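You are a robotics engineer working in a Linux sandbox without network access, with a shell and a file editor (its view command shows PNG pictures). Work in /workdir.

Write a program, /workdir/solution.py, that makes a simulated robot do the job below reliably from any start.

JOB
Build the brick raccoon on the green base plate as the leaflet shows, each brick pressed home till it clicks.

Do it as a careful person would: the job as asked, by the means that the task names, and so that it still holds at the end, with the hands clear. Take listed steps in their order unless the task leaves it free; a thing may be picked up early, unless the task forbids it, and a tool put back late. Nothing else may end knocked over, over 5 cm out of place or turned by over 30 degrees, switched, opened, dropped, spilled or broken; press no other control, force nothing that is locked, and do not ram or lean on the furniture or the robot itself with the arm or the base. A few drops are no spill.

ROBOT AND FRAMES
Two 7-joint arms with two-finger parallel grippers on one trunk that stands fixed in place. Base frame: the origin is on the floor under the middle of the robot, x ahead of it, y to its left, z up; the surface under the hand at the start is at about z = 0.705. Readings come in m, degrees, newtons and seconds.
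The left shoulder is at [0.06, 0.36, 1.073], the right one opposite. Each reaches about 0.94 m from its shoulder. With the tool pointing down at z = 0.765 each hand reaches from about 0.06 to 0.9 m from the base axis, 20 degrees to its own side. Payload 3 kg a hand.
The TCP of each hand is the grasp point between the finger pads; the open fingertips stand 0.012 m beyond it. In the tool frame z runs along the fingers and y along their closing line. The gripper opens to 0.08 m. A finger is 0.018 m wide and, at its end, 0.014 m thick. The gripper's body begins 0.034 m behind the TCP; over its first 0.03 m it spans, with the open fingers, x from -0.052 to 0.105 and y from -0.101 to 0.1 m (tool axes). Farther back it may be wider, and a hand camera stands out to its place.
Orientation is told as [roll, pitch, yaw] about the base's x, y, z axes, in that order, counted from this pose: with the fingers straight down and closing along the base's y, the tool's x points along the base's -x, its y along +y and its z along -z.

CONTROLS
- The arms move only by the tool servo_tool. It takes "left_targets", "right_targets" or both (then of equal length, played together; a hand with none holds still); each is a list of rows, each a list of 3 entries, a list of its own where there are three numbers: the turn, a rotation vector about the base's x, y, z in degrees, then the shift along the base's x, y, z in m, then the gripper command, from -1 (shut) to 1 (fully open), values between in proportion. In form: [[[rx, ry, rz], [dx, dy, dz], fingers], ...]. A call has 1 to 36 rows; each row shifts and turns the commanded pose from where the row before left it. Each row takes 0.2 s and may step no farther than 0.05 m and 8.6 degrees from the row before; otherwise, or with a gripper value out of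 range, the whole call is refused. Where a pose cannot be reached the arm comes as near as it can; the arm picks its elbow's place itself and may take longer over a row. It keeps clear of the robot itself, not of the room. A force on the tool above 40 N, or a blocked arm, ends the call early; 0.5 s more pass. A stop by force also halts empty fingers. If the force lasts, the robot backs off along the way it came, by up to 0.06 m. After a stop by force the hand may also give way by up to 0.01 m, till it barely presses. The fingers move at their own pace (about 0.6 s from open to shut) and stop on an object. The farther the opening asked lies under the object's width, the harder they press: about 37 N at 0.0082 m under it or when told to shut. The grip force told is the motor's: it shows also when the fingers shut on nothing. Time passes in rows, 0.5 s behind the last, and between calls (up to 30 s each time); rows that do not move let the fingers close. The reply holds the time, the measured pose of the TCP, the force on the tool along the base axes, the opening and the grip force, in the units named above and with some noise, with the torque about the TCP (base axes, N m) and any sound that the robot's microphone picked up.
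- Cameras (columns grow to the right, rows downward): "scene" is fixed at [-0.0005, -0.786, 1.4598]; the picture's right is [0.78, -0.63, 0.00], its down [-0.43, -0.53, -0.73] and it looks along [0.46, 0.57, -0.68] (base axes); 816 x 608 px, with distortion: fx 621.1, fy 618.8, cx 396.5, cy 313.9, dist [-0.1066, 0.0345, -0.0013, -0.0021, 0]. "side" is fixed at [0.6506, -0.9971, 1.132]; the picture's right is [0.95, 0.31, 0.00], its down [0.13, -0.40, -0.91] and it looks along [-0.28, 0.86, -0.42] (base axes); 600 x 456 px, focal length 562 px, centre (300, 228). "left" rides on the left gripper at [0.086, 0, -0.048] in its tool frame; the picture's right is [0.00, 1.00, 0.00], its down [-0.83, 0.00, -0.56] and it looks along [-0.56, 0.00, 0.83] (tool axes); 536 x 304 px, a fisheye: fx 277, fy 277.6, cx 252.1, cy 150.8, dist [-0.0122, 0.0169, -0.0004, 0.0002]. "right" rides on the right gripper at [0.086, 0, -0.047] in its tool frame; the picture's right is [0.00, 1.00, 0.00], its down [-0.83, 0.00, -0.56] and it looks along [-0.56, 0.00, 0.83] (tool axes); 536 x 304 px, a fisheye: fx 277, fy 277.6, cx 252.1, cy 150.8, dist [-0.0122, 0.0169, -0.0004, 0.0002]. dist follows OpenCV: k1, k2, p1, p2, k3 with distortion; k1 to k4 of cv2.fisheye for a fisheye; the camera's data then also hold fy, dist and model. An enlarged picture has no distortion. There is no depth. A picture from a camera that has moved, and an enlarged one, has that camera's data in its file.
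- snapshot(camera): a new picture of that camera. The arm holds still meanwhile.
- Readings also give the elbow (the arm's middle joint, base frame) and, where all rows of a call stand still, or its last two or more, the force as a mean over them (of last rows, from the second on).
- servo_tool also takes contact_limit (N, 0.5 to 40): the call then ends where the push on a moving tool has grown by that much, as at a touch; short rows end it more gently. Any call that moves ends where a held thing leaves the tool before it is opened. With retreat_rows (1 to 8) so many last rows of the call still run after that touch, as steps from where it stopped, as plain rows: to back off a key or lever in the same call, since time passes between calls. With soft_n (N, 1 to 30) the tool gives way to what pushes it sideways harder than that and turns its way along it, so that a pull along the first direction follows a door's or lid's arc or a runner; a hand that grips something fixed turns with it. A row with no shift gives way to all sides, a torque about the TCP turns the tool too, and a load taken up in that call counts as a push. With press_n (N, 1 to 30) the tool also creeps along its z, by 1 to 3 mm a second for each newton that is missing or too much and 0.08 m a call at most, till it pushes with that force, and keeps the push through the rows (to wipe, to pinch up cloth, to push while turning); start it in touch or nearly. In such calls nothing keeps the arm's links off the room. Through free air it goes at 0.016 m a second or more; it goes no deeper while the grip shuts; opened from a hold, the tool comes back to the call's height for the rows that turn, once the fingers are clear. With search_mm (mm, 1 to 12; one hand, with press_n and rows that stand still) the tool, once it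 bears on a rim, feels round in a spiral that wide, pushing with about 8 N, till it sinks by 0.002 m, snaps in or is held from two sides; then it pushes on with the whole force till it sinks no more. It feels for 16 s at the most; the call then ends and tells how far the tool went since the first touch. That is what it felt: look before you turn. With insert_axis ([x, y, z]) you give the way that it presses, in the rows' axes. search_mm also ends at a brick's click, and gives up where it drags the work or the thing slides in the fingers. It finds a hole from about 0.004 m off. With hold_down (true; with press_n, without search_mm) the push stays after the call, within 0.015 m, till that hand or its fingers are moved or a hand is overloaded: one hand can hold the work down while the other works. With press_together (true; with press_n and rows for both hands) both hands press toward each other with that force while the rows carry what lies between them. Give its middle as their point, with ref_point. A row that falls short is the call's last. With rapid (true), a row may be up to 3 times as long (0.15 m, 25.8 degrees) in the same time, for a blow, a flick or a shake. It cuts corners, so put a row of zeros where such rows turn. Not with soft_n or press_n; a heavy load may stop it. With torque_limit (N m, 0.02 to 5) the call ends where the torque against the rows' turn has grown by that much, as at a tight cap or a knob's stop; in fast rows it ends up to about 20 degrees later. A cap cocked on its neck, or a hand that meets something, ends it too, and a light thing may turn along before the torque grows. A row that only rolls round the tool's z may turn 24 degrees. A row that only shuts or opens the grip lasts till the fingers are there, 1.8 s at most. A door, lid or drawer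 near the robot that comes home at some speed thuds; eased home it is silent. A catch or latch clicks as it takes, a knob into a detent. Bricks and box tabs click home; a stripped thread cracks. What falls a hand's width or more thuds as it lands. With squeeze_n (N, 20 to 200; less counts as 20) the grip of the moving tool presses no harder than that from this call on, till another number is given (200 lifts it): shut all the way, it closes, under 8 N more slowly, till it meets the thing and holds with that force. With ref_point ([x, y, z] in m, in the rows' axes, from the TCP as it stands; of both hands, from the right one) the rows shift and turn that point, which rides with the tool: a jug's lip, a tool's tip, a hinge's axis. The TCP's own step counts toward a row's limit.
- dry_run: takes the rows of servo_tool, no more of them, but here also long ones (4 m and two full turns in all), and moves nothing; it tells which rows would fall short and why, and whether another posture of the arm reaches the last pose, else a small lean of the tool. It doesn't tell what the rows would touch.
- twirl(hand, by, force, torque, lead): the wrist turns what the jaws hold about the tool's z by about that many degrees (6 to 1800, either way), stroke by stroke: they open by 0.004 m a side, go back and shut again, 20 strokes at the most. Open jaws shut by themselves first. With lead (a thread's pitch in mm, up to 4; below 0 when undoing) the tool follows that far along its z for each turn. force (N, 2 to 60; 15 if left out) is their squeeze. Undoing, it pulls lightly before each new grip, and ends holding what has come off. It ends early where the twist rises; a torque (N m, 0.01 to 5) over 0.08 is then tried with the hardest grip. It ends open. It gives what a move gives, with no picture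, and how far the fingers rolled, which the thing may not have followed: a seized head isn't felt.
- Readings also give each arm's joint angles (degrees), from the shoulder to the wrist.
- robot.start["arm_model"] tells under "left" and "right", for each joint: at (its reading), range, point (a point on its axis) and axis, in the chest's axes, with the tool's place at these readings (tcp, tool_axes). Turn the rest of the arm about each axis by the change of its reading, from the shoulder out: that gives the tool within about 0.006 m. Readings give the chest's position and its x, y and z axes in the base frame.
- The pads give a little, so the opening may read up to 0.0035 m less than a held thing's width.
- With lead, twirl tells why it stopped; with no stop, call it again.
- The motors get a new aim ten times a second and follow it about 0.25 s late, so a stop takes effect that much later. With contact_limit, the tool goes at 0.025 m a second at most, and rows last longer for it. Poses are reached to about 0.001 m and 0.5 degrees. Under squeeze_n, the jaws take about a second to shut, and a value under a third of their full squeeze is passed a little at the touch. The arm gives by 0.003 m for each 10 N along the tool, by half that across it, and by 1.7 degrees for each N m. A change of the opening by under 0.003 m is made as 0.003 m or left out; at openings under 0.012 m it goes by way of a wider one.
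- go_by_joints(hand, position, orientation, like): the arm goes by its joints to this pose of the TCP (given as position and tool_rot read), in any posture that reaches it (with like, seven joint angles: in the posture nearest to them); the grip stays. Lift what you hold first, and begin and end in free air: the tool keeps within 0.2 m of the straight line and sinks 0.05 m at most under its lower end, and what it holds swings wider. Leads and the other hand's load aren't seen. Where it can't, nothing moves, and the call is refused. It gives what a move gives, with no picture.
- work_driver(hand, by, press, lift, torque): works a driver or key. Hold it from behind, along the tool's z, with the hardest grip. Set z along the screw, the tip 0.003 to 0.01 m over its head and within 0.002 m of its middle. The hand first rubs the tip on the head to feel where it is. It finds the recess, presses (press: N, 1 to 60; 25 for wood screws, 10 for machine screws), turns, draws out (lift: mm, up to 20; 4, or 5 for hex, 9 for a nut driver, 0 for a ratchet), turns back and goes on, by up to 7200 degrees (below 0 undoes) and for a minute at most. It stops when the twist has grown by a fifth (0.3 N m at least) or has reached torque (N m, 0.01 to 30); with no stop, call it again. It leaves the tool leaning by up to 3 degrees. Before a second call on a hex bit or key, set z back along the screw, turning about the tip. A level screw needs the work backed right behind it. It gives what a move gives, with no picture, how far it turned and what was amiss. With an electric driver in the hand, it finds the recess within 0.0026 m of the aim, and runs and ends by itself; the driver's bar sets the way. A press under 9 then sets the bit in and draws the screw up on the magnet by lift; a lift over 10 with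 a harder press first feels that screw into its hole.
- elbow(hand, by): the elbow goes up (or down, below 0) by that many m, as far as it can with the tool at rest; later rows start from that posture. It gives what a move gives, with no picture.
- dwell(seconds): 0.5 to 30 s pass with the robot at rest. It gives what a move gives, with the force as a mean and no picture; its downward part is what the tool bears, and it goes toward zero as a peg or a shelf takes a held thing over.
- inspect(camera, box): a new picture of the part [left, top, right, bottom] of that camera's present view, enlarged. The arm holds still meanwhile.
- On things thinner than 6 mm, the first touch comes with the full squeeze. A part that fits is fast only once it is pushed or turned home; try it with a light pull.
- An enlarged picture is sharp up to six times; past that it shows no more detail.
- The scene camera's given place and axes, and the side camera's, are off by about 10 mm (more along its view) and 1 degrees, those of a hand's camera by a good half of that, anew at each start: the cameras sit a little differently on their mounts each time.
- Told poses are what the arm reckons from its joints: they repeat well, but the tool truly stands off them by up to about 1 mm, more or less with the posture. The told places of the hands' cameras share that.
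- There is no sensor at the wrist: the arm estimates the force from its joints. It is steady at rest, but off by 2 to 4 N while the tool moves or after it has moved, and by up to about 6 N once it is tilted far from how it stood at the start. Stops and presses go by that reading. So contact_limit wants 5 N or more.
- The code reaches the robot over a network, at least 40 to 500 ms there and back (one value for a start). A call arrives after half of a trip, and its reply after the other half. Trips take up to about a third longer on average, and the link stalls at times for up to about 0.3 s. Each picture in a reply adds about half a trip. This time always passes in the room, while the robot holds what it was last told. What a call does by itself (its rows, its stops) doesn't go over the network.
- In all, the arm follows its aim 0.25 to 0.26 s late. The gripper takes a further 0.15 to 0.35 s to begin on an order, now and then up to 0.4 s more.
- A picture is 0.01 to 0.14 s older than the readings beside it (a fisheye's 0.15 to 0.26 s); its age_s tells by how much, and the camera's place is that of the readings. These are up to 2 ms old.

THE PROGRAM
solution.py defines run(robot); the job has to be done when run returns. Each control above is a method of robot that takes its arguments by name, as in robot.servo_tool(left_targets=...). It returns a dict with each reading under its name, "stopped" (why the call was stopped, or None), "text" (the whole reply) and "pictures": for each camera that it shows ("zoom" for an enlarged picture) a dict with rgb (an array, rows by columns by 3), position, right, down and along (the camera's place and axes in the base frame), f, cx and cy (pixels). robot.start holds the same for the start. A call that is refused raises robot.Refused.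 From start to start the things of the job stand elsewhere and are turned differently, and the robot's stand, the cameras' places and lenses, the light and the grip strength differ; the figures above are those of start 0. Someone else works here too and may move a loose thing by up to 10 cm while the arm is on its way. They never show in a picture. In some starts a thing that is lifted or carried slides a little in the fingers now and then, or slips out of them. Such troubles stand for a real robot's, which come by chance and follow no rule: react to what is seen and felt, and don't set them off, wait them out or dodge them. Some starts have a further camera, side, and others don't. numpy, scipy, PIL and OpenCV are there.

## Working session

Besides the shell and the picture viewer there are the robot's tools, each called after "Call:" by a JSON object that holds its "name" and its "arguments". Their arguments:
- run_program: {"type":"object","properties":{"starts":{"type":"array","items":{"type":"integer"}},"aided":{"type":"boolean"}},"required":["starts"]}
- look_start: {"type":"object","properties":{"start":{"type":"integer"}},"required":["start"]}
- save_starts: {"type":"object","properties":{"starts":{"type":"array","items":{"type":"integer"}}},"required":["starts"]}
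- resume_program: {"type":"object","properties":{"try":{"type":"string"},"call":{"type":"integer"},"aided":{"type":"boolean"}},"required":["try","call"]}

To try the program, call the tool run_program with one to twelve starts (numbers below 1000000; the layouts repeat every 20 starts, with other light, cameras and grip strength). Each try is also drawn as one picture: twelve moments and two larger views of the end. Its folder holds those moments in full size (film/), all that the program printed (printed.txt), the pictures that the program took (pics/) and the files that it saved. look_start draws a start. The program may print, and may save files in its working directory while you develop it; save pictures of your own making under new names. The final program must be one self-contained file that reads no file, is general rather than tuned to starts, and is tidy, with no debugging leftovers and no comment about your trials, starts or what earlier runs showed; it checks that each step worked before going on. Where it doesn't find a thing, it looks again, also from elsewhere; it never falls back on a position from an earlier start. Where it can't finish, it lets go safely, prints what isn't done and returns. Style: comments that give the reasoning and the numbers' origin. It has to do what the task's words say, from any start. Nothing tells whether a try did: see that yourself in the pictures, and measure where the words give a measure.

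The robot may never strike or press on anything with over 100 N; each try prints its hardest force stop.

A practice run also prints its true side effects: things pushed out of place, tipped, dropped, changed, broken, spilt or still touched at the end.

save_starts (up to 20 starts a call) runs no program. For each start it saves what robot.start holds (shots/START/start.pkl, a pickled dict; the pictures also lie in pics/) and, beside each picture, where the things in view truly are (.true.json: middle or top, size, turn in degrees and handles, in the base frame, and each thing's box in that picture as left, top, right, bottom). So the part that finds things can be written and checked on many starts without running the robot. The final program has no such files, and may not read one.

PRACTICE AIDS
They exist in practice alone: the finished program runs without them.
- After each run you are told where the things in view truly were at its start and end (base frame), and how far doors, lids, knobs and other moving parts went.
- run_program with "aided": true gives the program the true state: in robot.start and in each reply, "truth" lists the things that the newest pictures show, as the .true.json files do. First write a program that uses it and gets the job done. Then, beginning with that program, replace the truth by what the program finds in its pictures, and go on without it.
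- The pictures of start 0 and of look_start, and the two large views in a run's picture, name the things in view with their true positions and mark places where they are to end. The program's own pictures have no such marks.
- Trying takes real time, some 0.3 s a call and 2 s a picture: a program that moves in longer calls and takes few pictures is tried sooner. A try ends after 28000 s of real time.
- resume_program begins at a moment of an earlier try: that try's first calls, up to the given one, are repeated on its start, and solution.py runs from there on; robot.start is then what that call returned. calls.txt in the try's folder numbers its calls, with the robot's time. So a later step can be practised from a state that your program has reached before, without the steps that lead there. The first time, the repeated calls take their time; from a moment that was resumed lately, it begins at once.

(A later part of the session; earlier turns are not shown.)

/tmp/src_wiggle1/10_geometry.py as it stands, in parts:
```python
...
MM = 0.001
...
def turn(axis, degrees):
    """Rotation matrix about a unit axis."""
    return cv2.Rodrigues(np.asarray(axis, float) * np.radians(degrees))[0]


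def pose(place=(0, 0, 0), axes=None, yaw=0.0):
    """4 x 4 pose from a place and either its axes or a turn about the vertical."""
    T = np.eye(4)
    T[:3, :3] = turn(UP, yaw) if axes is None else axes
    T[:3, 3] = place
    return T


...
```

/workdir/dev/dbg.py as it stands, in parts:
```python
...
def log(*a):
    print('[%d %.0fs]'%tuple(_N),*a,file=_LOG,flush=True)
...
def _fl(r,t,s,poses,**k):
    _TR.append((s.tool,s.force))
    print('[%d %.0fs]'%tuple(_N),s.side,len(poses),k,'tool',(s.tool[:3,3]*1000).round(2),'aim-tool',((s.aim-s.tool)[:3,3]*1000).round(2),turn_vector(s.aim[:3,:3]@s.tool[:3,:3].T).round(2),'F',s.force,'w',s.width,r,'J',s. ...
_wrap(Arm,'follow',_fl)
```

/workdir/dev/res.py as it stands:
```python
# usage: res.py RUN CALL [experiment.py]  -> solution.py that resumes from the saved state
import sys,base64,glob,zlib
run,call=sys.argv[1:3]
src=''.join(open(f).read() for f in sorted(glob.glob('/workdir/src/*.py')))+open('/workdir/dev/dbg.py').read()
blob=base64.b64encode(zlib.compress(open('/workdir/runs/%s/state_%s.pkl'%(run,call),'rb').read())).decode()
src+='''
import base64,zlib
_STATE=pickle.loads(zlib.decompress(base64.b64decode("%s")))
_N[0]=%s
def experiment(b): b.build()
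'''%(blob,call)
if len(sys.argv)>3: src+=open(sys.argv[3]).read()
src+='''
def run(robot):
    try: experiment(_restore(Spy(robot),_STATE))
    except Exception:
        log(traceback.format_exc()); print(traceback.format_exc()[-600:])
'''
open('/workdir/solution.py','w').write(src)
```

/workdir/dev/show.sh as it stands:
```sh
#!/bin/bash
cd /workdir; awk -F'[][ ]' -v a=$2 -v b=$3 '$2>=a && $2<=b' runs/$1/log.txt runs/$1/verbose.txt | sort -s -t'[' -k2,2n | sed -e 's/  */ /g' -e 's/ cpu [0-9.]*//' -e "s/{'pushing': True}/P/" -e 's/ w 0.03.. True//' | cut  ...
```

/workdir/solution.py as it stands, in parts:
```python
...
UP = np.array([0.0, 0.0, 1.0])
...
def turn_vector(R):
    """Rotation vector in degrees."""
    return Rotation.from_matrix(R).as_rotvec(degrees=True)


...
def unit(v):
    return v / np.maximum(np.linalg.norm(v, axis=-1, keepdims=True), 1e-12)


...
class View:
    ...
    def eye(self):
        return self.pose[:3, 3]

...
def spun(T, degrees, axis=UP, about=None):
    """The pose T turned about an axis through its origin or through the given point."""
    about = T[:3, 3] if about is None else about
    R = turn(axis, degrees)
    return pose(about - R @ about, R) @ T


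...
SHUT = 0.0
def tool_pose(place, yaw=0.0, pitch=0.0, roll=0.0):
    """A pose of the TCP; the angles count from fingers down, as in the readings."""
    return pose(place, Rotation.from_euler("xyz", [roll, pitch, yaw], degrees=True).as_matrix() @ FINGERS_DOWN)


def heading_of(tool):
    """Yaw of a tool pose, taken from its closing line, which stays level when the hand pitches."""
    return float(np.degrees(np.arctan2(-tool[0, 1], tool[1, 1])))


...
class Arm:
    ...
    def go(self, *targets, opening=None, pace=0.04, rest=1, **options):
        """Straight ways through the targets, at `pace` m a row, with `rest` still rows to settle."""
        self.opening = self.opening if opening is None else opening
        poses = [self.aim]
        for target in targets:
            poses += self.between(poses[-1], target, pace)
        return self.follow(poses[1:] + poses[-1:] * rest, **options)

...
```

```bash
cd /workdir && cat dev/e_pop.py dev/e_seams.py; grep -h "heard: .*pop" runs/*/log.txt | cut -c1-170 | tail -40; ls runs/059_start340/*.pkl | tr '\n' ' '
```

```text
def push_at(b,slot,off,studs,lean=0,quarters=range(4),cap=None):
    global HARDEST
    old=HARDEST; HARDEST=cap or old
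    studs_T=b.scene.plate@slot.pose@pose(slot.solid.studs.mean(0)+np.array(off)*MM)
    boxes,ch=b.scene.boxes(),[]
    for q,arm in itertools.product(quarters,b.arms):
        for p in {lean,-lean}:
            tool=studs_T@tool_pose((0,0,0),90*q,p)@pose((0,0,-TIP-MM))
            if lean: tool=pose((9*MM*abs(np.sin(np.radians(p))))*UP)@tool
            pts=carry(tool,hand_points(SHUT))
            if arm.reaches(tool) and clearance(pts+2*MM*UP,boxes)>1.5*MM:
                ch.append((b.planner.strain(arm,tool,pts)+2*(arm is not b.active)+abs(arm.twist(tool)-arm.twist(arm.tool))/180,arm,tool))
    if not ch: log('NO WAY',slot,off); HARDEST=old; return
    _,arm,tool=min(ch,key=lambda c:c[0])
    b.travel(arm,pose(8*MM*UP)@tool,SHUT,rest=3)
    j=b.link.joined
    if lean:
        arm.go(pose(-12*MM*UP)@tool,contact_limit=5); log('touch',((arm.tool-tool)[:3,3]*1000).round(1)); tool=pose(arm.tool[:3,3],tool[:3,:3])
    b.press(arm,tool,studs); b.rise(arm,0.012)
    log('PUSH',slot,off,'->',b.link.joined-j); HARDEST=old; return b.link.joined-j
def wake(b,n):
    for a in b.arms: a.reply=b.link.start
    arm=b.active; arm.aim=arm.tool; arm.opening=SHUT
    b.scene.count_built(n)
    b.rise(arm,0.03)
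    b.scene.track(b.sight(arm),arm.fingers())
def experiment(b):
    b.active=b.arms[1]
    wake(b,18)
    b.thumb(RACCOON[17])
def seams(b,tag):
    sc=b.scene; point=carry(sc.plate,(-PITCH,0,0.105)); best=None
    for side,arm,pitch,dy in itertools.product((1,-1),b.arms,(-48,-40,-30),(0,20,-20,40,-40)):
        tool=tool_pose((0,0,0),yaw_of(sc.plate)+90*side+dy,pitch); cam=tool@arm.mount
        tool=pose(point-0.2*cam[:3,2]-cam[:3,3])@tool
        if arm.reaches(tool) and clearance(carry(tool,hand_points(WIDEST)),np.vstack([sc.boxes(),sc.clutter,sc.floors()]))>0.012:
            c=pitch+abs(dy)/2
            if best is None or c<best[0]: best=(c,arm,tool,pitch,dy)
    _,arm,tool,pitch,dy=best
    ok=b.travel(arm,tool,WIDEST,rest=3); ims=[]
    for x in (-3,1):
        ims.append(arm.look(carry(sc.plate,(x*PITCH,0,0.105)),0.035).rgb[::-1,::-1,::-1].astype(np.uint8))
    cv2.imwrite(tag+'.png',np.hstack(ims)); log('view',arm.side,pitch,dy,ok)
def wake_at(b,n,side,plate=None):
    for a in b.arms: a.reply=b.link.start; a.aim=a.tool
    b.active=arm=b.arms[side=='right']; arm.opening=max(arm.width,0) if arm.width>0.005 else SHUT
    b.scene.count_built(n)
    if plate: b.scene.plate=pose((plate[0],plate[1],b.scene.table),yaw=plate[2])
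    b.rise(arm,0.03)
    b.scene.track(b.sight(arm),arm.fingers())
[270 504s]   servo left 3 {} pos [0.6697, 0.0156, 0.7917] F [-0.6, 0.2, 8.9] w 0.0307 heard: pop
[516 1022s]   servo left 2 {} pos [0.5183, 0.004, 0.8815] F [-1.0, 0.1, 2.9] w 0.0101 heard: click, pop, pop, pop | stops so far: 1, the hardest at 40 N | stopped in row 
[108 227s]   servo right 2 {} pos [0.6267, -0.0799, 0.7308] F [1.4, -0.8, 9.8] w 0.0306 heard: click, pop
[535 964s]   servo left 2 {} pos [0.6189, -0.0425, 0.8665] F [-6.1, 1.0, 30.7] w 0.0306 heard: pop, pop
[537 966s]   servo left 2 {} pos [0.6194, -0.0435, 0.8659] F [-5.0, 0.7, 32.5] w 0.0306 heard: click, pop, pop
[309 533s]   servo left 2 {} pos [0.6575, 0.0224, 0.792] F [-1.5, -0.5, 8.3] w 0.0307 heard: pop
[643 1246s]   servo left 2 {} pos [0.5183, -0.0289, 0.8495] F [-2.1, 2.7, 24.1] w 0.0308 heard: pop
[414 795s]   servo right 3 {} pos [0.6646, 0.081, 0.792] F [-2.1, -1.1, 5.8] w 0.0309 heard: pop
[560 1029s]   servo right 2 {} pos [0.7151, 0.0224, 0.8626] F [-1.4, -0.8, 18.0] w 0.0 heard: pop
[201 423s]   servo left 2 {} pos [0.7623, 0.1729, 0.7534] F [-4.5, 0.1, 11.3] w 0.0308 heard: pop
[377 614s]   servo left 2 {} pos [0.601, -0.0042, 0.8263] F [-1.4, -0.5, 1.3] w 0.0307 heard: pop, click
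[273 473s]   servo right 2 {} pos [0.5377, -0.4023, 0.7327] F [0.1, 1.3, 2.8] w 0.0306 heard: pop
[467 806s]   servo left 3 {} pos [0.5919, -0.0022, 0.8522] F [-2.6, 1.4, 6.6] w 0.0307 heard: pop
[499 836s]   servo right 2 {} pos [0.7005, 0.0089, 0.8632] F [1.5, -2.4, 29.6] w 0.0 heard: pop | stops so far: 1, the hardest at 40 N
[361 646s]   servo left 3 {} pos [0.7011, -0.0015, 0.8124] F [-1.3, 0.1, 8.7] w 0.0309 heard: pop
[456 809s]   servo left 11 {} pos [0.6725, 0.0266, 1.0101] F [1.1, -1.8, -4.0] w 0.0309 heard: pop
[147 281s]   servo left 2 {} pos [0.5228, 0.0425, 0.7498] F [-2.9, 1.2, 18.3] w 0.031 heard: pop
[151 285s]   servo left 2 {} pos [0.5217, 0.0426, 0.7495] F [0.0, 1.4, 17.1] w 0.031 heard: click, pop
[449 846s]   servo left 6 {} pos [0.5142, -0.0305, 0.8467] F [-4.5, 1.4, 23.5] w 0.0308 heard: pop
[473 956s]   servo right 6 {} pos [0.6589, 0.0118, 0.8493] F [-0.5, -1.1, 23.9] w 0.0308 heard: pop
[256 532s]   servo left 2 {} pos [0.6706, 0.0187, 0.7885] F [-0.5, 1.4, 0.6] w 0.0387 heard: pop
[470 867s]   servo right 6 {} pos [0.7024, 0.0805, 0.849] F [0.3, 0.4, 24.8] w 0.0307 heard: click, pop, click
runs/059_start340/state_122.pkl runs/059_start340/state_156.pkl runs/059_start340/state_176.pkl runs/059_start340/state_204.pkl runs/059_start340/state_225.pkl runs/059_start340/state_249.pkl runs/059_start340/state_267.pkl runs/059_start340/state_289.pkl runs/059_start340/state_320.pkl runs/059_start340/state_342.pkl runs/059_start340/state_364.pkl runs/059_start340/state_38.pkl runs/059_start340/state_386.pkl runs/059_start340/state_408.pkl runs/059_start340/state_428.pkl runs/059_start340/state_57.pkl runs/059_start340/state_646.pkl runs/059_start340/state_668.pkl runs/059_start340/state_75.pkl runs/059_start340/state_95.pkl 
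```

```bash
cd /workdir && f=$(ls shots/*/*.true.json shots/*/pics/*.true.json 2>/dev/null | head -1); echo $f; head -c 900 $f; echo; ls runs/059_start340 | head -40 | tr '\n' ' '; cat runs/059_start340/printed.txt; sed -n 440,456p runs/059_start340/calls.txt | cut -c1-200
```

```text
shots/0/pics/000_left.true.json
{"time_s": 0.0, "things": [{"name": "green base plate", "centre": [0.493, -0.032, 0.71], "size": [0.16, 0.096, 0.011], "yaw": -173.0, "tilt": 0, "foot_top_z": [0.705, 0.716], "box": [45, -70, 174, 76]}, {"name": "black two-by-three brick", "centre": [0.528, -0.317, 0.722], "size": [0.048, 0.032, 0.023], "yaw": -102.0, "tilt": 0, "foot_top_z": [0.71, 0.733], "box": [-34, 45, -1, 80]}, {"name": "black two-by-three brick", "centre": [0.343, -0.54, 0.717], "size": [0.048, 0.032, 0.023], "yaw": -131.0, "tilt": 0, "foot_top_z": [0.705, 0.728]}, {"name": "grey two-by-two brick", "centre": [0.479, 0.221, 0.722], "size": [0.032, 0.032, 0.023], "yaw": 87.0, "tilt": 0, "foot_top_z": [0.71, 0.733], "box": [294, -33, 332, -2]}, {"name": "grey two-by-six brick", "centre": [0.344, -0.103, 0.717], "size": [0.096, 0.032, 0.023], "yaw": -93.0, "tilt": 0, "foot_top_z": [0.705, 0.728], "box": [10, -118, 105
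calls.txt film film.png log.txt pics printed.txt solution.py state_122.pkl state_156.pkl state_176.pkl state_204.pkl state_225.pkl state_249.pkl state_267.pkl state_289.pkl state_320.pkl state_342.pkl state_364.pkl state_38.pkl state_386.pkl state_408.pkl state_428.pkl state_57.pkl state_646.pkl state_668.pkl state_75.pkl state_95.pkl verbose.txt Not finished: a joint has not clicked.
440 833.8 s servo_tool
441 834.8 s servo_tool
442 835.8 s servo_tool
443 836.8 s servo_tool
444 837.8 s servo_tool
445 839.2 s servo_tool
446 841.0 s servo_tool
447 842.8 s servo_tool
448 844.6 s servo_tool
449 846.4 s servo_tool
450 848.2 s servo_tool
451 849.2 s servo_tool
452 850.6 s servo_tool
453 851.8 s servo_tool
454 852.0 s inspect
455 855.4 s servo_tool
456 856.7 s servo_tool
```

```bash
cd /workdir && sed -i "s/'F',s.force,'w'/'F',s.force,'M',s.reply[s.side+'_wrist_torque'],'w'/" dev/dbg.py && cat > dev/e_rock.py <<'E'
def experiment(b):
    for a in b.arms: a.reply=b.link.start; a.aim=a.tool
    arm=b.active=b.arms[0]; arm.opening=SHUT
    T=arm.tool
    arm.aim=pose(T[:3,3]+np.array([-2.85,2.04,-13.19])*MM,turn(np.array([-0.27,0.28,-0.32]),1)@T[:3,:3])
    b.link.sounds['pop']=1
    piv=np.array([0,0,19.5*MM])
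    a0=arm.aim
    base=a0@spun(np.eye(4),-1.5,(1,0,0),piv)
    for k,ang in enumerate((0,-0.5,-1,-0.5,0,0.5,1,0.5,0,-0.5,-1,-1.5,-0.5,0.5,1,1.5,0)):
        log('ANG',ang); arm.go(base@spun(np.eye(4),ang,(1,0,0),piv),pushing=True,pace=3*MM)
    for ang in (0.5,1,0,-0.5,-1,0):
        log('ANGY',ang); arm.go(base@spun(np.eye(4),ang,(0,1,0),piv),pushing=True,pace=3*MM)
    arm.go(arm.tool,pushing=True,pace=3*MM)
    arm.go(arm.aim,opening=0.038)
E
grep -n "def turn\b\|def turn(" -A6 src/10_geometry.py; grep -n "def spun" -A5 src/10_geometry.py; python dev/res.py 059_start340 428 dev/e_rock.py; sed -i 's/^_N\[0\]=428/_N[0]=449/' solution.py
```

```text
44:def turn(axis, degrees):
45-    """Rotation matrix about a unit axis."""
46-    return cv2.Rodrigues(np.asarray(axis, float) * np.radians(degrees))[0]
47-
48-
49-def pose(place=(0, 0, 0), axes=None, yaw=0.0):
50-    """4 x 4 pose from a place and either its axes or a turn about the vertical."""
```

Call:
{"name": "resume_program", "arguments": {"try": "059_start340", "call": 449}}

```text
start 340: the program ran to its end; ended at 874 s after 25 calls; force stops 0; side effects: none; picture: runs/060_start340/film.png
truly, at the start (base frame, m): green base plate middle [0.493, -0.032, 0.71], turned -173.0 degrees; black two-by-three brick middle [0.528, -0.317, 0.722], turned -102.0 degrees; black two-by-three brick middle [0.343, -0.54, 0.717], turned -131.0 degrees; grey two-by-two brick middle [0.479, 0.221, 0.722], turned 87.0 degrees; grey two-by-six brick middle [0.344, -0.103, 0.717], turned -93.0 degrees; black two-by-two brick middle [0.401, 0.326, 0.722], turned 68.0 degrees; grey two-by-two brick middle [0.538, 0.461, 0.717], turned 53.0 degrees; white two-by-two brick middle [0.534, -0.559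, 0.717], turned 149.0 degrees; grey two-by-two brick middle [0.528, -0.422, 0.722], turned -105.0 degrees; grey two-by-two brick middle [0.414, -0.14, 0.717], turned 142.0 degrees; grey two-by-two sloped brick middle [0.457, 0.409, 0.717], turned -2.0 degrees; white two-by-two brick middle [0.439, 0.476, 0.717], turned -57.0 degrees; grey two-by-two sloped brick middle [0.466, -0.433, 0.722], turned -163.0 degrees; black two-by-two sloped brick middle [0.444, -0.351, 0.722], turned 61.0 degrees; white two-by-six brick middle [0.542, 0.191, 0.722], turned -89.0 degrees; black two-by-two brick middle [0.542, -0.374, 0.722], turned 90.0 degrees
truly, at the end (base frame, m): green base plate middle [0.498, -0.032, 0.71], turned -173.0 degrees; black two-by-three brick middle [0.481, -0.026, 0.723], turned -83.0 degrees; black two-by-three brick middle [0.545, -0.018, 0.723], turned -83.0 degrees; grey two-by-two brick middle [0.435, -0.039, 0.762], turned -173.0 degrees; grey two-by-six brick middle [0.514, -0.03, 0.742], turned 7.0 degrees; black two-by-two brick middle [0.482, -0.034, 0.819], turned -84.0 degrees; grey two-by-two brick middle [0.514, -0.03, 0.819], turned -174.0 degrees; white two-by-two brick middle [0.514, -0.03, 0.761], turned -83.0 degrees; grey two-by-two brick middle [0.482, -0.034, 0.761], turned 7.0 degrees; grey two-by-two brick middle [0.435, -0.039, 0.723], turned -83.0 degrees; grey two-by-two sloped brick middle [0.482, -0.034, 0.781], turned -173.0 degrees; white two-by-two brick middle [0.514, -0.03, 0.781], turned 97.0 degrees; grey two-by-two sloped brick middle [0.546, -0.026, 0.781], turned 7.0 degrees; black two-by-two sloped brick middle [0.435, -0.039, 0.781], turned -173.0 degrees; white two-by-six brick middle [0.514, -0.03, 0.8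], turned 6.0 degrees; black two-by-two brick middle [0.435, -0.039, 0.742], turned 7.0 degrees
```

```bash
cd /workdir && bash dev/show.sh 060_start340 449 480 200 | sed -e 's/left [0-9]* {.pushing.: True} //' | grep -v "servo left" ; grep heard runs/060_start340/log.txt | cut -c1-150
```

```text
[449 0s] ANG 0
[450 848s] ANG -0.5
[450 848s] left 4 P tool [514.1 -31. 846.4] aim-tool [ -2.8 2.03 -12.88] [ 0.32 0.44 -0.22] F [-2. 2.1 23.5] M [-0.14, -0.31, 0.52] J 17
[451 849s] ANG -1
[451 849s] left 2 P tool [514.1 -31.4 846.4] aim-tool [ -2.78 2.26 -12.89] [ 0.6 0.57 -0.32] F [-1.4 2.2 21.9] M [-0.37, 0.14, -0.16] J 17
[452 850s] ANG -0.5
[452 850s] left 2 P tool [514.2 -31.9 846.4] aim-tool [ -2.86 2.59 -12.89] [ 0.6 0.57 -0.22] F [-0.7 3.4 22.1] M [-0.61, 0.21, 0.45] J 17
[453 851s] ANG 0
[453 851s] left 2 P tool [514.1 -31.6 846.4] aim-tool [ -2.78 2.46 -12.89] [ 0.31 0.54 -0.12] F [-1.9 1.6 20.9] M [-0.48, 0.19, -0.07] J 17
[454 852s] ANG 0.5
[454 852s] left 2 P tool [514.1 -31.2 846.3] aim-tool [ -2.8 2.23 -12.78] [ 0.22 0.43 -0.22] F [-5.5 2.8 23.3] M [0.01, -0.24, -0.07] J 17
[455 853s] ANG 1
[455 853s] left 2 P tool [514.1 -31.2 846.3] aim-tool [ -2.82 2.4 -12.79] [-0.18 0.39 -0.22] F [-5.1 2.5 22.7] M [0.02, -0.43, 0.1] J 17
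[456 854s] ANG 0.5
[456 854s] left 2 P tool [514.1 -31.1 846.2] aim-tool [ -2.83 2.47 -12.69] [-0.37 0.27 -0.22] F [-4. 1.5 22.9] M [-0.08, 0.02, -0.05] w 0.031 True J 17
[457 855s] ANG 0
[457 855s] left 2 P tool [514.1 -31.1 846.2] aim-tool [ -2.82 2.3 -12.69] [ 0.33 0.34 -0.22] F [-3.8 1.3 22.5] M [-0.18, 0.05, -0.08] J 17
[458 856s] ANG -0.5
[458 856s] left 2 P tool [514.2 -31.4 846.1] aim-tool [ -2.9 2.43 -12.58] [ 0.61 0.47 -0.32] F [-2.1 2.1 21.7] M [-0.21, -0.39, 0.26] J 17
[459 857s] ANG -1
[459 857s] left 2 P tool [514.2 -31.9 846.2] aim-tool [ -2.88 2.76 -12.69] [ 0.71 0.48 -0.22] F [-4.1 3.3 22.1] M [-0.71, 0.19, 0.32] J 17
[460 858s] ANG -1.5
[460 858s] left 2 P tool [514.5 -32.5 846.3] aim-tool [ -3.16 3.19 -12.79] [ 0.91 0.5 -0.22] F [-3.6 0.7 19.9] M [-0.54, -0.47, 0.09] J 17
[461 859s] ANG -0.5
[461 859s] left 2 P tool [514.4 -32.6 846.3] aim-tool [ -3.05 3.12 -12.79] [ 1.31 0.55 -0.23] F [-2.6 1.5 20.8] M [-0.66, -0.12, 0.33] J 17
[462 860s] ANG 0.5
[462 860s] left 3 P tool [514.4 -32.2 846.2] aim-tool [ -3.08 3.06 -12.69] [ 0.49 0.66 -0.22] F [-2.5 2.3 22.3] M [-0.34, 0.09, 0.53] J 17
[463 861s] ANG 1
[463 861s] left 3 P tool [514.3 -31.1 846. ] aim-tool [ -3.02 2.3 -12.49] [ 0.21 0.53 -0.22] F [-1.7 0.6 21.8] M [-0.37, 0.19, 0.22] J 17
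[464 862s] ANG 1.5
[464 862s] left 2 P tool [514.3 -31.1 846. ] aim-tool [ -3.03 2.47 -12.49] [ 0.01 0.51 -0.22] F [-4.2 0.8 22.5] M [0.11, -0.38, 0.04] w 0.031 True J 17
[465 863s] ANG 0
[465 863s] left 2 P tool [514.3 -31. 846. ] aim-tool [ -3.05 2.54 -12.49] [-0.28 0.38 -0.22] F [-3.1 0.3 22. ] M [0.18, -0.31, 0.26] w 0.031 True J 17
[466 865s] ANGY 0.5
[466 865s] left 4 P tool [514.4 -31.5 845.9] aim-tool [ -3.1 2.53 -12.38] [ 0.9 0.6 -0.22] F [-3.2 -0.4 21.2] M [-0.29, -0.53, 0.09] w 0.031 True J 17
[467 866s] ANGY 1
[467 866s] left 2 P tool [514.5 -31.6 845.9] aim-tool [ -3.03 2.65 -12.39] [ 0.67 0.88 -0.13] F [-3.7 0.2 21.1] M [-0.64, -0.31, 0.14] J 17
[468 867s] ANGY 0
[468 867s] left 2 P tool [514.5 -31.6 845.9] aim-tool [ -2.86 2.67 -12.39] [ 0.56 0.97 -0.13] F [-4.4 2. 22.1] M [-0.25, -0.47, 0.14] w 0.031 True J 17
[469 868s] ANGY -0.5
[469 868s] left 3 P tool [514.5 -31.6 845.8] aim-tool [ -3.2 2.63 -12.28] [ 0.56 0.07 -0.23] F [-3.1 0.6 21.7] M [-0.48, -0.23, 0.14] w 0.031 True J 17
[470 869s] ANGY -1
[470 869s] left 2 P tool [514.4 -31.3 845.6] aim-tool [ -3.27 2.31 -12.08] [ 0.54 0.26 -0.32] F [-2.2 0. 22.6] M [-0.28, 0.09, 0.09] w 0.031 True J 17
[471 870s] ANGY 0
[471 870s] left 2 P tool [514.3 -31.3 845.5] aim-tool [ -3.34 2.3 -11.99] [ 0.54 0.26 -0.22] F [ 0.2 0.6 20.8] M [-0.29, -0.02, 0.39] w 0.031 True J 17
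[472 871s] left 3 P tool [514.2 -31.4 845.3] aim-tool [ -2.9 2.43 -11.78] [ 0.27 0.84 -0.22] F [-1.7 1.8 21.6] M [-0.19, -0.34, 0.01] w 0.031 True J 17
[473 873s] left 6 P tool [514.3 -31.4 845.3] aim-tool [-0.1 0. 0. ] [-0.1 -0.01 -0. ] F [-1.1 1.3 -1. ] M [-0.2, -0.23, 0.08] w 0.031 True J 17
[474 874s] left 2 {} tool [514.5 -31.6 845.5] aim-tool [-0.19 0.13 -0.13] [-0.06 -0.01 -0. ] F [-0.8 1.6 -0.3] M [-0.23, -0.02, 0.09] w 0.038 True J 17
```

```bash
cd /workdir && cat dev/e_two.py dev/e_push.py; for r in 043 044 045 046 047 048 049 052 053 054 055; do ls -d runs/${r}_* 2>/dev/null; grep -h "heard\|PUSH" runs/${r}_*/log.txt | cut -c1-140 | head -8; done
```

```text
def experiment(b):
    for slot in RACCOON[len(b.scene.built):][:2]: b.fill(slot)
    b.park(b.active)
def push_at(b,slot,off,studs,lean=0,quarters=range(4),cap=None):
    global HARDEST
    old=HARDEST; HARDEST=cap or old
    studs_T=b.scene.plate@slot.pose@pose(slot.solid.studs.mean(0)+np.array(off)*MM)
    boxes,ch=b.scene.boxes(),[]
    for q,arm in itertools.product(quarters,b.arms):
        for p in {lean,-lean}:
            tool=studs_T@tool_pose((0,0,0),90*q,p)@pose((0,0,-TIP-MM))
            if lean: tool=pose((9*MM*abs(np.sin(np.radians(p))))*UP)@tool
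            pts=carry(tool,hand_points(SHUT))
            if arm.reaches(tool) and clearance(pts+2*MM*UP,boxes)>1.5*MM:
                ch.append((b.planner.strain(arm,tool,pts)+2*(arm is not b.active)+abs(arm.twist(tool)-arm.twist(arm.tool))/180,arm,tool))
    if not ch: log('NO WAY',slot,off); HARDEST=old; return
    _,arm,tool=min(ch,key=lambda c:c[0])
    b.travel(arm,pose(8*MM*UP)@tool,SHUT,rest=3)
    j=b.link.joined
    if lean:
        arm.go(pose(-12*MM*UP)@tool,contact_limit=5); log('touch',((arm.tool-tool)[:3,3]*1000).round(1)); tool=pose(arm.tool[:3,3],tool[:3,:3])
    b.press(arm,tool,studs); b.rise(arm,0.012)
    log('PUSH',slot,off,'->',b.link.joined-j); HARDEST=old; return b.link.joined-j
def wake(b,n):
    for a in b.arms: a.reply=b.link.start
    arm=b.active; arm.aim=arm.tool; arm.opening=SHUT
    b.scene.count_built(n)
    b.rise(arm,0.03)
    b.scene.track(b.sight(arm),arm.fingers())
runs/043_start314
[481 1119s] PUSH step 8: grey 2x6 at stud -1 (16, 0, 0) -> 0
[498 1143s] PUSH step 8: grey 2x6 at stud -1 (-16, 0, 0) -> 0
[512 1163s] PUSH step 8: grey 2x6 at stud -1 (32, 0, 0) -> 0
[526 1183s] PUSH step 8: grey 2x6 at stud -1 (-32, 0, 0) -> 0
[543 1207s] PUSH step 8: grey 2x6 at stud -1 (0, 11, 0) -> 0
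[560 1231s] PUSH step 8: grey 2x6 at stud -1 (0, -11, 0) -> 0
[574 1251s] PUSH step 8: grey 2x6 at stud -1 (32, 11, 0) -> 0
[590 1273s] PUSH step 8: grey 2x6 at stud -1 (32, -11, 0) -> 0
runs/044_start314
[469 1105s] PUSH step 2: black 2x3 at stud -3 (-19, 0, 0) -> 0
[476 1118s] PUSH step 2: black 2x3 at stud +1 (-19, 0, 0) -> 0
runs/045_start314
[478 1118s] PUSH step 5: black slope at stud +4 (0, 0, 0) -> 0
[491 1140s] PUSH step 2: black 2x3 at stud -3 (-19, 0, 0) -> 0
[504 1161s] PUSH step 2: black 2x3 at stud +1 (-19, 0, 0) -> 0
runs/046_start314
runs/047_start314
[474 1132s] PUSH step 8: grey 2x6 at stud -1 (0, 13, 0) -> 1
runs/048_start314
runs/049_start314
runs/052_start330
runs/053_start330
runs/054_start335
runs/055_start335
[147 281s]   servo left 2 {} pos [0.5228, 0.0425, 0.7498] F [-2.9, 1.2, 18.3] w 0.031 heard: pop
[151 285s]   servo left 2 {} pos [0.5217, 0.0426, 0.7495] F [0.0, 1.4, 17.1] w 0.031 heard: click, pop
[156 291s]   servo left 2 {} pos [0.5218, 0.0428, 0.748] F [0.5, -0.9, -0.7] w 0.031 heard: click | stops so far: 1, the hardest at 40 N | s
```

```bash
cd /workdir && for r in 047_start314 055_start335; do echo "== $r"; awk '/^def experiment/{n++} n>=2' runs/$r/solution.py | awk '/^def run/{exit} {print}' | head -30; cut -c1-200 runs/$r/log.txt | head -24; done
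```

```text
== 047_start314
def experiment(b):
    b.active=b.arms[1]
    wake(b,18)
    top=RACCOON[17]
    for off in ((0,13,0),(0,-13,0),(-28,0,0),(28,0,0),(-28,13,0),(-28,-13,0),(28,13,0),(28,-13,0),(-40,0,0),(40,0,0),(-40,0,0),(40,0,0)):
        if push_at(b,top,off,12 if abs(off[0])<30 else 5): break

[463 1116s]   track {} ('q 0.83', '(0.7488 -0.0228 0.7054 y-56.6)', 'tilt', [-0.24, 0.14], 'last 0.84') cpu 0.4
[473 1131s]   PRESS True taken None at (0.6 0.2) 0.4|2 -1.0|4 -1.0|8 -1.0|10 -1.0|15 -1.0|17 -1.0|21 -1.1|23 -1.1|4 drift (0.4 0.3)
[474 1132s] PUSH step 8: grey 2x6 at stud -1 (0, 13, 0) -> 1
== 055_start335
def experiment(b):
    sc=b.scene; arm=b.active; slot=sc.built[-1]
    tools=[sc.plate@slot.pose@tool_pose((0,0,0.0195),a) for a in (0,180)]
    tool=min(tools,key=lambda T:abs(arm.twist(T)-arm.twist(arm.tool)))
    b.travel(arm,pose(0.03*UP)@tool,0.041); arm.go(tool,contact_limit=9); arm.go(arm.aim,opening=SHUT)
    tool=arm.aim
    def go(depth,roll):
        T=spun(pose(-depth*MM*UP)@tool,roll,tool[:3,0],tool[:3,3]-0.0195*UP)
        T=pose(unit((arm.shoulder-tool[:3,3])*[1,1,0])*0.3*max(0,depth-4)*MM)@T
        arm.go(T,pushing=True,pace=3*MM); log('depth',depth,'roll',roll,'F',arm.force,'tq',arm.reply[arm.side+'_wrist_torque'],'rot',turn_vector(tool[:3,:3].T@arm.tool[:3,:3]).round(1),dict(b.link.sounds))
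    for d,r in ((4,0),(8,0),(10,0),(10,3),(10,6),(10,9),(10,12),(10,6),(10,0),(14,0),(17,0),(17,-2),(17,-4),(17,0),(0,0)): go(d,r)
    arm.go(arm.aim,opening=0.041); b.rise(arm,0.03)
    log('thumb',b.thumb(slot),dict(b.link.sounds))

[143 276s] depth 4 roll 0 F [-0.8  0.8  7.7] tq [-0.24, 0.29, -0.16] rot [ 0.1 -0.   0. ] {'click': 4}
[144 278s] depth 8 roll 0 F [-0.2 -0.3 13.4] tq [-0.24, -0.09, -0.19] rot [-0.1 -0.1  0. ] {'click': 4}
[145 279s] depth 10 roll 0 F [-2.1  1.4 20.7] tq [0.3, 0.44, 0.06] rot [-0.2 -0.1 -0.1] {'click': 4}
[146 280s] depth 10 roll 3 F [-4.9 -0.2 19. ] tq [0.19, -0.55, -0.13] rot [ 1.6 -0.1 -0.1] {'click': 4}
[147 281s]   servo left 2 {} pos [0.5228, 0.0425, 0.7498] F [-2.9, 1.2, 18.3] w 0.031 heard: pop
[147 281s] depth 10 roll 6 F [-2.9  1.2 18.3] tq [-0.27, -0.34, -0.29] rot [ 4.8 -0.1 -0.1] {'click': 4, 'pop': 1}
[148 282s] depth 10 roll 9 F [-2.2  1.3 18.1] tq [-0.1, -0.53, 0.08] rot [ 7.7 -0.2 -0.1] {'click': 4, 'pop': 1}
[149 283s] depth 10 roll 12 F [-2.2  2.  21. ] tq [0.09, -0.38, -0.09] rot [10.9 -0.1 -0.1] {'click': 4, 'pop': 1}
[150 284s] depth 10 roll 6 F [-2.3 -2.  16.9] tq [0.01, -0.19, -0.21] rot [ 5.5 -0.  -0.1] {'click': 4, 'pop': 1}
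[151 285s]   servo left 2 {} pos [0.5217, 0.0426, 0.7495] F [0.0, 1.4, 17.1] w 0.031 heard: click, pop
[151 285s] depth 10 roll 0 F [ 0.   1.4 17.1] tq [0.17, 0.52, -0.13] rot [ 0.8 -0.1 -0.2] {'click': 5, 'pop': 2}
[152 286s] depth 14 roll 0 F [ 0.6  1.7 25.9] tq [0.44, 0.72, -0.15] rot [ 0.5 -0.2 -0.2] {'click': 5, 'pop': 2}
[153 287s] depth 17 roll 0 F [ 1.3  0.1 28.5] tq [0.53, 0.13, 0.09] rot [ 0.3 -0.2 -0.2] {'click': 5, 'pop': 2}
[154 288s] depth 17 roll -2 F [ 0.3  1.6 31.7] tq [-0.14, 0.2, -0.08] rot [-2.5 -0.2 -0.3] {'click': 5, 'pop': 2}
[155 289s] depth 17 roll -4 F [ 1.8  1.4 29.4] tq [-0.2, 0.62, -0.12] rot [-3.7 -0.2 -0.3] {'click': 5, 'pop': 2}
[156 291s]   servo left 2 {} pos [0.5218, 0.0428, 0.748] F [0.5, -0.9, -0.7] w 0.031 heard: click | stops so far: 1, the hardest at 40 N | stopped in row 2 (left hand): the force on the tool passed it
[156 291s] depth 17 roll 0 F [ 0.5 -0.9 -0.7] tq [-0.03, 0.07, 0.06] rot [-0.6 -0.1 -0.2] {'click': 6, 'pop': 2}
[157 292s] depth 0 roll 0 F [ 0.7 -0.1 -1.1] tq [-0.05, -0.01, -0.02] rot [-0.3  0.2 -0.3] {'click': 6, 'pop': 2}
[175 313s]   PRESS False taken None at (0.0 0.6) -0.3|0 -1.0|2 -1.0|6 -1.0|13 -1.0|16 -1.1|21 -1.1|24 -1.1|30 -1.1|33 -1.2|28 -0.7|26 -0.9|28 -0.9|28 -0.8|1 -0.8|1 drift (-0.3 0.4)
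[177 314s]   track {} ('q 0.83', '(0.5264 0.0590 0.7060 y76.3)', 'tilt', [-0.07, -0.03], 'last 0.80') cpu 0.3
[192 332s]   PRESS False taken None at (0.0 0.5) -0.0|-0 -0.8|2 -0.8|8 -0.8|12 -0.8|16 -0.8|20 -0.8|24 -0.8|30 -0.9|28 -0.7|25 -0.9|24 -0.9|25 -0.9|2 -0.8|-1 drift (-0.1 1.3)
[194 334s]   track {} ('q 0.89', '(0.5278 0.0581 0.7060 y76.3)', 'tilt', [-0.07, -0.03], 'last 0.89') cpu 0.2
[210 353s]   PRESS False taken None at (-0.5 0.8) 0.1|0 -0.9|2 -0.9|8 -0.9|13 -1.0|16 -1.0|20 -1.0|24 -1.0|28 -1.0|32 -0.9|29 -0.5|30 -0.7|29 -0.8|27 -0.6|-1 -0.6|-2 drift (-0.1 0.7)
[212 354s]   track {} ('q 0.84', '(0.5287 0.0576 0.7060 y76.3)', 'tilt', [-0.07, -0.04], 'last 0.84') cpu 0.3
```

```bash
cd /workdir && for r in 043 044 047 048 049; do echo $r $(wc -l < runs/${r}_start314/calls.txt) $(head -1 runs/${r}_start314/log.txt | cut -c1-20) $(grep -n "^_N\[0\]=" runs/${r}_start314/solution.py); done; awk '/FILL step 8/{f=1} f' runs/042_start314/log.txt | grep "PRESS\|pop\|FILL\|THUMB" | head -12 | cut -c1-210; head -3 runs/047_start314/calls.txt; tail -2 runs/047_start314/calls.txt; head -3 runs/043_start314/calls.txt | cut -c1-100;  tail -2 runs/043_start314/calls.txt
```

```text
043 761 [463 1093s] track 2362:_N[0]=461
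044 620 [463 1093s] track 2362:_N[0]=461
047 638 [463 1116s] track 2362:_N[0]=461
048 689 [463 1093s] track 2371:_N[0]=461
049 532 [461 0s] == FILL ste 2371:_N[0]=461
[461 877s] == FILL step 8: grey 2x6 at stud -1
[487 921s]   PRESS False taken 2x6 at (-0.3 -0.2) 3.5|6 3.3|9 3.2|12 3.1|16 3.0|20 2.8|22 2.8|26 2.7|28 2.6|30 2.6|32 2.6|33 2.5|5 2.6|1 drift (-0.3 -2.0)
[504 946s]   PRESS False taken None at (0.1 -0.4) 1.5|4 1.5|10 1.5|12 1.5|16 1.5|18 1.4|22 1.4|25 1.4|28 1.3|30 1.3|32 1.3|33 1.4|6 1.4|3 drift (-1.6 -1.2)
[516 963s]   PRESS False taken None at (0.0 0.9) 1.3|6 1.4|8 1.2|12 1.2|15 -0.7|14 -0.8|16 -0.8|20 -0.8|24 -0.7|3 -0.7|1 drift (-0.5 -0.3)
[528 982s]   PRESS False taken None at (-0.4 0.5) 3.1|7 2.8|11 2.1|14 1.7|17 0.4|16 -1.1|18 -1.1|21 -1.1|24 -0.9|3 -0.9|2 drift (0.1 0.1)
[540 1000s]   PRESS False taken None at (-0.8 0.5) 0.2|3 0.3|5 0.3|10 0.2|12 0.2|15 -0.9|18 -1.3|21 -1.3|24 -0.9|5 -0.8|3 drift (0.5 0.8)
[552 1017s]   PRESS False taken None at (-0.3 -0.1) 0.1|2 -0.7|5 -0.6|9 -0.7|12 -0.7|15 -0.7|17 -1.0|20 -1.0|23 -0.9|4 -0.9|4 drift (0.1 0.2)
[560 1029s]   servo right 2 {} pos [0.7151, 0.0224, 0.8626] F [-1.4, -0.8, 18.0] w 0.0 heard: pop
[562 1032s]   PRESS False taken None at (0.3 0.6) -0.3|2 -0.8|4 -0.8|8 -0.9|11 -0.9|16 -1.0|18 -0.9|3 -0.9|2 drift (0.3 0.6)
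[575 1051s]   PRESS False taken None at (0.4 0.5) -0.2|2 -1.0|4 -1.0|8 -1.0|11 -1.0|15 -1.0|17 -1.1|20 -1.1|23 -1.1|26 -1.0|3 -1.0|3 drift (0.5 0.4)
[576 1052s]   THUMB step 8: grey 2x6 at stud -1 False
[593 1076s]   PRESS False taken None at (-0.4 0.3) 0.3|3 -1.1|4 -1.2|8 -1.2|10 -1.2|15 -1.2|17 -1.2|21 -1.2|23 -1.2|26 -1.2|28 -1.2|30 -1.2|32 -1.2|33 -1.1|3 -1.1|2 drift (0.1 0.3)
1 2.7 s servo_tool
2 4.7 s servo_tool
3 5.1 s inspect
637 1131.0 s servo_tool
638 1132.3 s servo_tool
1 2.7 s servo_tool
2 4.7 s servo_tool
3 5.1 s inspect
760 1311.8 s servo_tool
761 1313.1 s servo_tool
```

```bash
cd /workdir && sed -n '600p;605p;610p;615p;620p;625p' runs/042_start314/calls.txt; sed -n '600p;605p;610p;615p;620p;625p' runs/047_start314/calls.txt;  awk -F'[][ ]' '$2>=576 && $2<=680' runs/042_start314/log.txt | grep -v "track\|held" | cut -c1-200; grep -h "J [0-9]*$" runs/042_start314/verbose.txt | awk '{j=$NF; if (j!=p) print $1,$2,j; p=j}' | tail -8; for r in 046 048; do echo == $r; awk '/^def experiment/{n++} n>=2' runs/${r}_start314/solution.py | awk '/^def run/{exit} {print}' | head -12; grep -v track runs/${r}_start314/log.txt | cut -c1-200 | head; done
```

```text
600 1086.0 s servo_tool
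605 1093.7 s servo_tool
610 1100.3 s servo_tool
615 1106.5 s servo_tool
620 1114.2 s servo_tool
625 1121.8 s servo_tool
600 1079.1 s servo_tool
605 1085.3 s servo_tool
610 1094.2 s servo_tool
615 1100.4 s servo_tool
620 1106.6 s servo_tool
625 1114.2 s servo_tool
[576 1052s]   THUMB step 8: grey 2x6 at stud -1 False
[593 1076s]   PRESS False taken None at (-0.4 0.3) 0.3|3 -1.1|4 -1.2|8 -1.2|10 -1.2|15 -1.2|17 -1.2|21 -1.2|23 -1.2|26 -1.2|28 -1.2|30 -1.2|32 -1.2|33 -1.1|3 -1.1|2 drift (0.1 0.3)
[603 1090s]   PRESS True taken None at (-0.1 0.0) -0.2|2 -0.8|5 -0.8|9 -0.9|11 -0.9|14 -0.9|18 -0.9|22 -0.9|2 drift (0.3 0.3)
[604 1091s]   THUMB step 8: grey 2x6 at stud -1 True
[604 1091s]   finish True joined 17 built 18 DOUBT
[620 1114s]   PRESS False taken None at (-0.4 -0.4) -0.4|2 -0.9|5 -0.9|8 -1.0|10 -1.0|15 -1.0|18 -1.0|21 -1.0|23 -1.0|26 -1.0|29 -1.0|31 -1.0|32 -1.0|33 -0.9|4 -0.9|3 drift (-0.1 -0.3)
[632 1131s]   PRESS False taken None at (-0.2 0.1) 0.7|4 -0.9|5 -1.0|8 -1.0|11 -1.0|14 -1.0|18 -1.0|21 -1.0|24 -0.9|2 -1.1|3 drift (0.5 -1.0)
[645 1150s]   PRESS False taken None at (-0.1 -0.2) 0.2|1 -1.2|4 -1.2|7 -1.2|10 -1.3|14 -1.3|17 -1.3|20 -1.3|22 -1.3|25 -1.3|3 -1.3|2 drift (0.4 0.0)
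[657 1168s]   PRESS False taken None at (-0.0 0.3) -0.5|3 -1.1|5 -1.1|8 -1.1|11 -1.1|16 -1.1|18 -1.1|21 -1.1|24 -1.1|3 -1.1|3 drift (0.1 0.4)
[669 1185s]   PRESS False taken None at (0.3 -0.1) 0.4|3 -1.3|5 -1.3|8 -1.3|12 -1.3|16 -1.3|18 -1.3|21 -1.3|23 -1.3|3 -1.3|2 drift (0.5 -0.0)
[387 745s] 14
[418 800s] 15
[437 834s] 16
[457 872s] 17
[560 1029s] 16
[602 1088s] 17
[801 1389s] 18
[849 1477s] 19
== 046
def experiment(b):
    b.fill(RACCOON[len(b.scene.built)])
    b.park(b.active)

[461 0s] == FILL step 8: grey 2x6 at stud -1
[461 0s] PLAN step 8: grey 2x6 at stud -1 -> ('right', 'grey', '2x6', '(0.5928 -0.2824 0.7106 y69.5)', 'grip', [0.0, 0.0, 22.8], 'open 41', 'cost 4.1', 'slot') cpu 0.0
[463 881s]   notice [('grey', '2x6', 0.86, 0.76)] patches 0 missing [] cpu 2.3
[463 881s] PLAN step 8: grey 2x6 at stud -1 -> ('right', 'grey', '2x6', '(0.5927 -0.2826 0.7103 y69.5)', 'grip', [0.0, 0.0, 22.8], 'open 41', 'cost 4.7', 'slot') cpu 0.0
[466 890s]   pick True w 0.0307
[468 894s]   held q 0.86 [0.16 0.07 0.56] mm rot [-0.01 -0.    0.06] cpu 0.3
[470 897s]   held q 0.86 [ 0.14 -0.42 -0.31] mm rot [-0.01 -0.    0.03] cpu 0.2
[487 921s]   PRESS False taken 2x6 at (0.4 -0.3) 3.2|6 3.2|9 3.1|14 3.0|16 3.0|20 2.9|22 2.8|26 2.7|28 2.7|30 2.4|32 2.3|34 2.2|6 2.2|2 drift (-0.1 -0.1)
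[505 947s]   PRESS False taken None at (-0.4 -0.3) 1.3|6 1.5|10 1.4|12 1.4|16 1.4|18 1.4|23 1.4|26 1.3|29 1.1|29 -0.2|30 -0.2|32 -0.2|33 0.1|3 0.1|2 drift (0.2 -0.1)
[522 970s]   PRESS False taken None at (-0.2 -0.2) 1.0|3 0.8|8 0.9|12 0.7|14 0.7|16 0.7|19 -0.5|22 -0.5|24 -0.9|28 -0.9|30 -0.9|30 -0.9|32 -0.9|34 -0.9|2 -0.9|1 drift (0.2 -0.1)
== 048
def experiment(b):
    b.active=b.arms[1]
    wake(b,18)
    b.thumb(RACCOON[17])

[483 1122s]   PRESS False taken None at (0.2 -0.6) 0.0|1 -1.0|3 -1.1|7 -1.1|11 -1.1|15 -1.1|17 -1.1|20 -1.1|22 -1.1|26 -1.1|28 -1.2|30 -1.2|32 -1.2|33 -0.9|34 -1.1|33 -1.3|33 -1.2|33 -1.3|2 -1.2|1 dri
[504 1150s]   PRESS False taken None at (0.2 0.3) -0.1|2 -1.2|2 -1.2|6 -1.2|10 -1.2|12 -1.3|15 -1.3|19 -1.3|23 -1.3|25 -1.3|27 -1.3|29 -1.3|32 -1.3|34 -1.0|35 -1.1|36 -1.4|35 -0.9|34 -1.0|2 -1.0|1 dri
[524 1178s]   PRESS False taken None at (-0.7 0.5) 0.1|3 -1.2|5 -1.3|8 -1.3|11 -1.3|14 -1.3|17 -1.3|22 -1.3|24 -1.3|27 -1.3|28 -1.3|30 -1.3|33 -1.1|32 -1.1|32 -1.3|30 -0.8|31 -0.9|1 -1.0|1 drift (0.4 
[545 1206s]   PRESS False taken None at (-0.5 0.2) -0.4|2 -1.2|5 -1.2|9 -1.2|11 -1.3|14 -1.3|18 -1.3|22 -1.3|24 -1.3|27 -1.3|28 -1.3|31 -1.3|33 -1.3|35 -1.0|33 -1.1|34 -1.3|34 -1.0|34 -1.1|3 -0.9|2 dr
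[546 1208s]   THUMB step 8: grey 2x6 at stud -1 False
```

```bash
cd /workdir && cat > dev/e_rock2.py <<'E'
def experiment(b):
    for a in b.arms: a.reply=b.link.start; a.aim=a.tool
    arm=b.active=b.arms[0]; arm.opening=0.038
    b.link.sounds['click']=17
    tool=tool_pose((0.5142,-0.0308,0.8467),heading_of(arm.tool))
    inward=unit((arm.shoulder-tool[:3,3])*[1,1,0])*0.25
    def regrip():
        arm.go(arm.tool,pushing=True,pace=6*MM); arm.go(arm.aim,opening=0.038,rest=1); arm.go(tool); arm.go(arm.aim,opening=SHUT)
    def go(depth,roll,pitch=0):
        T=spun(pose(-depth*MM*UP)@tool,roll,tool[:3,0],tool[:3,3]-0.0195*UP)
        T=spun(T,pitch,tool[:3,1],tool[:3,3]-0.0195*UP)
        T=pose(inward*max(0,depth-4)*MM)@T
        before=b.link.sounds.copy()
        arm.go(T,pushing=True,pace=3*MM); log('GO d',depth,'r',roll,'p',pitch,'F',arm.force,'z %.1f'%((arm.tool-tool)[2,3]*1000),'rot',turn_vector(tool[:3,:3].T@arm.tool[:3,:3]).round(1),re.findall('heard:.*',arm.reply['text']),'J',b.link.joined)
    def close():
        for r in (0,1,-1,1,-1,0.5,-0.5,0): go(13,r)
    arm.go(tool); arm.go(arm.aim,opening=SHUT)
    for sgn in (1,-1):
        for r in (0,2,3,4,5,6): go(7,sgn*r)
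        go(7,0); close(); regrip()
    for sgn in (1,-1):
        for p in (0,2,4,6): go(7,0,sgn*p)
        go(7,0); close(); regrip()
    arm.go(arm.tool,pushing=True,pace=3*MM)
    arm.go(arm.aim,opening=0.038)
E
cp runs/059_start340/state_428.pkl runs/060_start340/; python dev/res.py 060_start340 428 dev/e_rock2.py; sed -i 's/^_N\[0\]=428/_N[0]=474/' solution.py; tail -1 runs/060_start340/calls.txt
```

```text
474 874.2 s servo_tool
```

Call:
{"name": "resume_program", "arguments": {"try": "060_start340", "call": 474}}

```text
start 340: the program ran to its end; ended at 978 s after 76 calls; force stops 0; side effects: none; picture: runs/061_start340/film.png
truly, at the start (base frame, m): green base plate middle [0.493, -0.032, 0.71], turned -173.0 degrees; black two-by-three brick middle [0.528, -0.317, 0.722], turned -102.0 degrees; black two-by-three brick middle [0.343, -0.54, 0.717], turned -131.0 degrees; grey two-by-two brick middle [0.479, 0.221, 0.722], turned 87.0 degrees; grey two-by-six brick middle [0.344, -0.103, 0.717], turned -93.0 degrees; black two-by-two brick middle [0.401, 0.326, 0.722], turned 68.0 degrees; grey two-by-two brick middle [0.538, 0.461, 0.717], turned 53.0 degrees; white two-by-two brick middle [0.534, -0.559, 0.717], turned 149.0 degrees; grey two-by-two brick middle [0.528, -0.422, 0.722], turned -105.0 degrees; grey two-by-two brick middle [0.414, -0.14, 0.717], turned 142.0 degrees; grey two-by-two sloped brick middle [0.457, 0.409, 0.717], turned -2.0 degrees; white two-by-two brick middle [0.439, 0.476, 0.717], turned -57.0 degrees; grey two-by-two sloped brick middle [0.466, -0.433, 0.722], turned -163.0 degrees; black two-by-two sloped brick middle [0.444, -0.351, 0.722], turned 61.0 degrees; white two-by-six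 brick middle [0.542, 0.191, 0.722], turned -89.0 degrees; black two-by-two brick middle [0.542, -0.374, 0.722], turned 90.0 degrees
truly, at the end (base frame, m): green base plate middle [0.498, -0.033, 0.71], turned -174.0 degrees; black two-by-three brick middle [0.482, -0.027, 0.723], turned -84.0 degrees; black two-by-three brick middle [0.545, -0.02, 0.723], turned -84.0 degrees; grey two-by-two brick middle [0.435, -0.04, 0.762], turned -174.0 degrees; grey two-by-six brick middle [0.514, -0.031, 0.742], turned 6.0 degrees; black two-by-two brick middle [0.482, -0.035, 0.819], turned -84.0 degrees; grey two-by-two brick middle [0.514, -0.032, 0.819], turned -174.0 degrees; white two-by-two brick middle [0.514, -0.032, 0.762], turned -84.0 degrees; grey two-by-two brick middle [0.482, -0.035, 0.762], turned 6.0 degrees; grey two-by-two brick middle [0.435, -0.04, 0.723], turned -84.0 degrees; grey two-by-two sloped brick middle [0.482, -0.035, 0.781], turned -174.0 degrees; white two-by-two brick middle [0.514, -0.032, 0.781], turned 96.0 degrees; grey two-by-two sloped brick middle [0.546, -0.028, 0.781], turned 6.0 degrees; black two-by-two sloped brick middle [0.435, -0.04, 0.781], turned -174.0 degrees; white two-by-six brick middle [0.514, -0.032, 0.8], turned 6.0 degrees; black two-by-two brick middle [0.435, -0.04, 0.742], turned 6.0 degrees
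```

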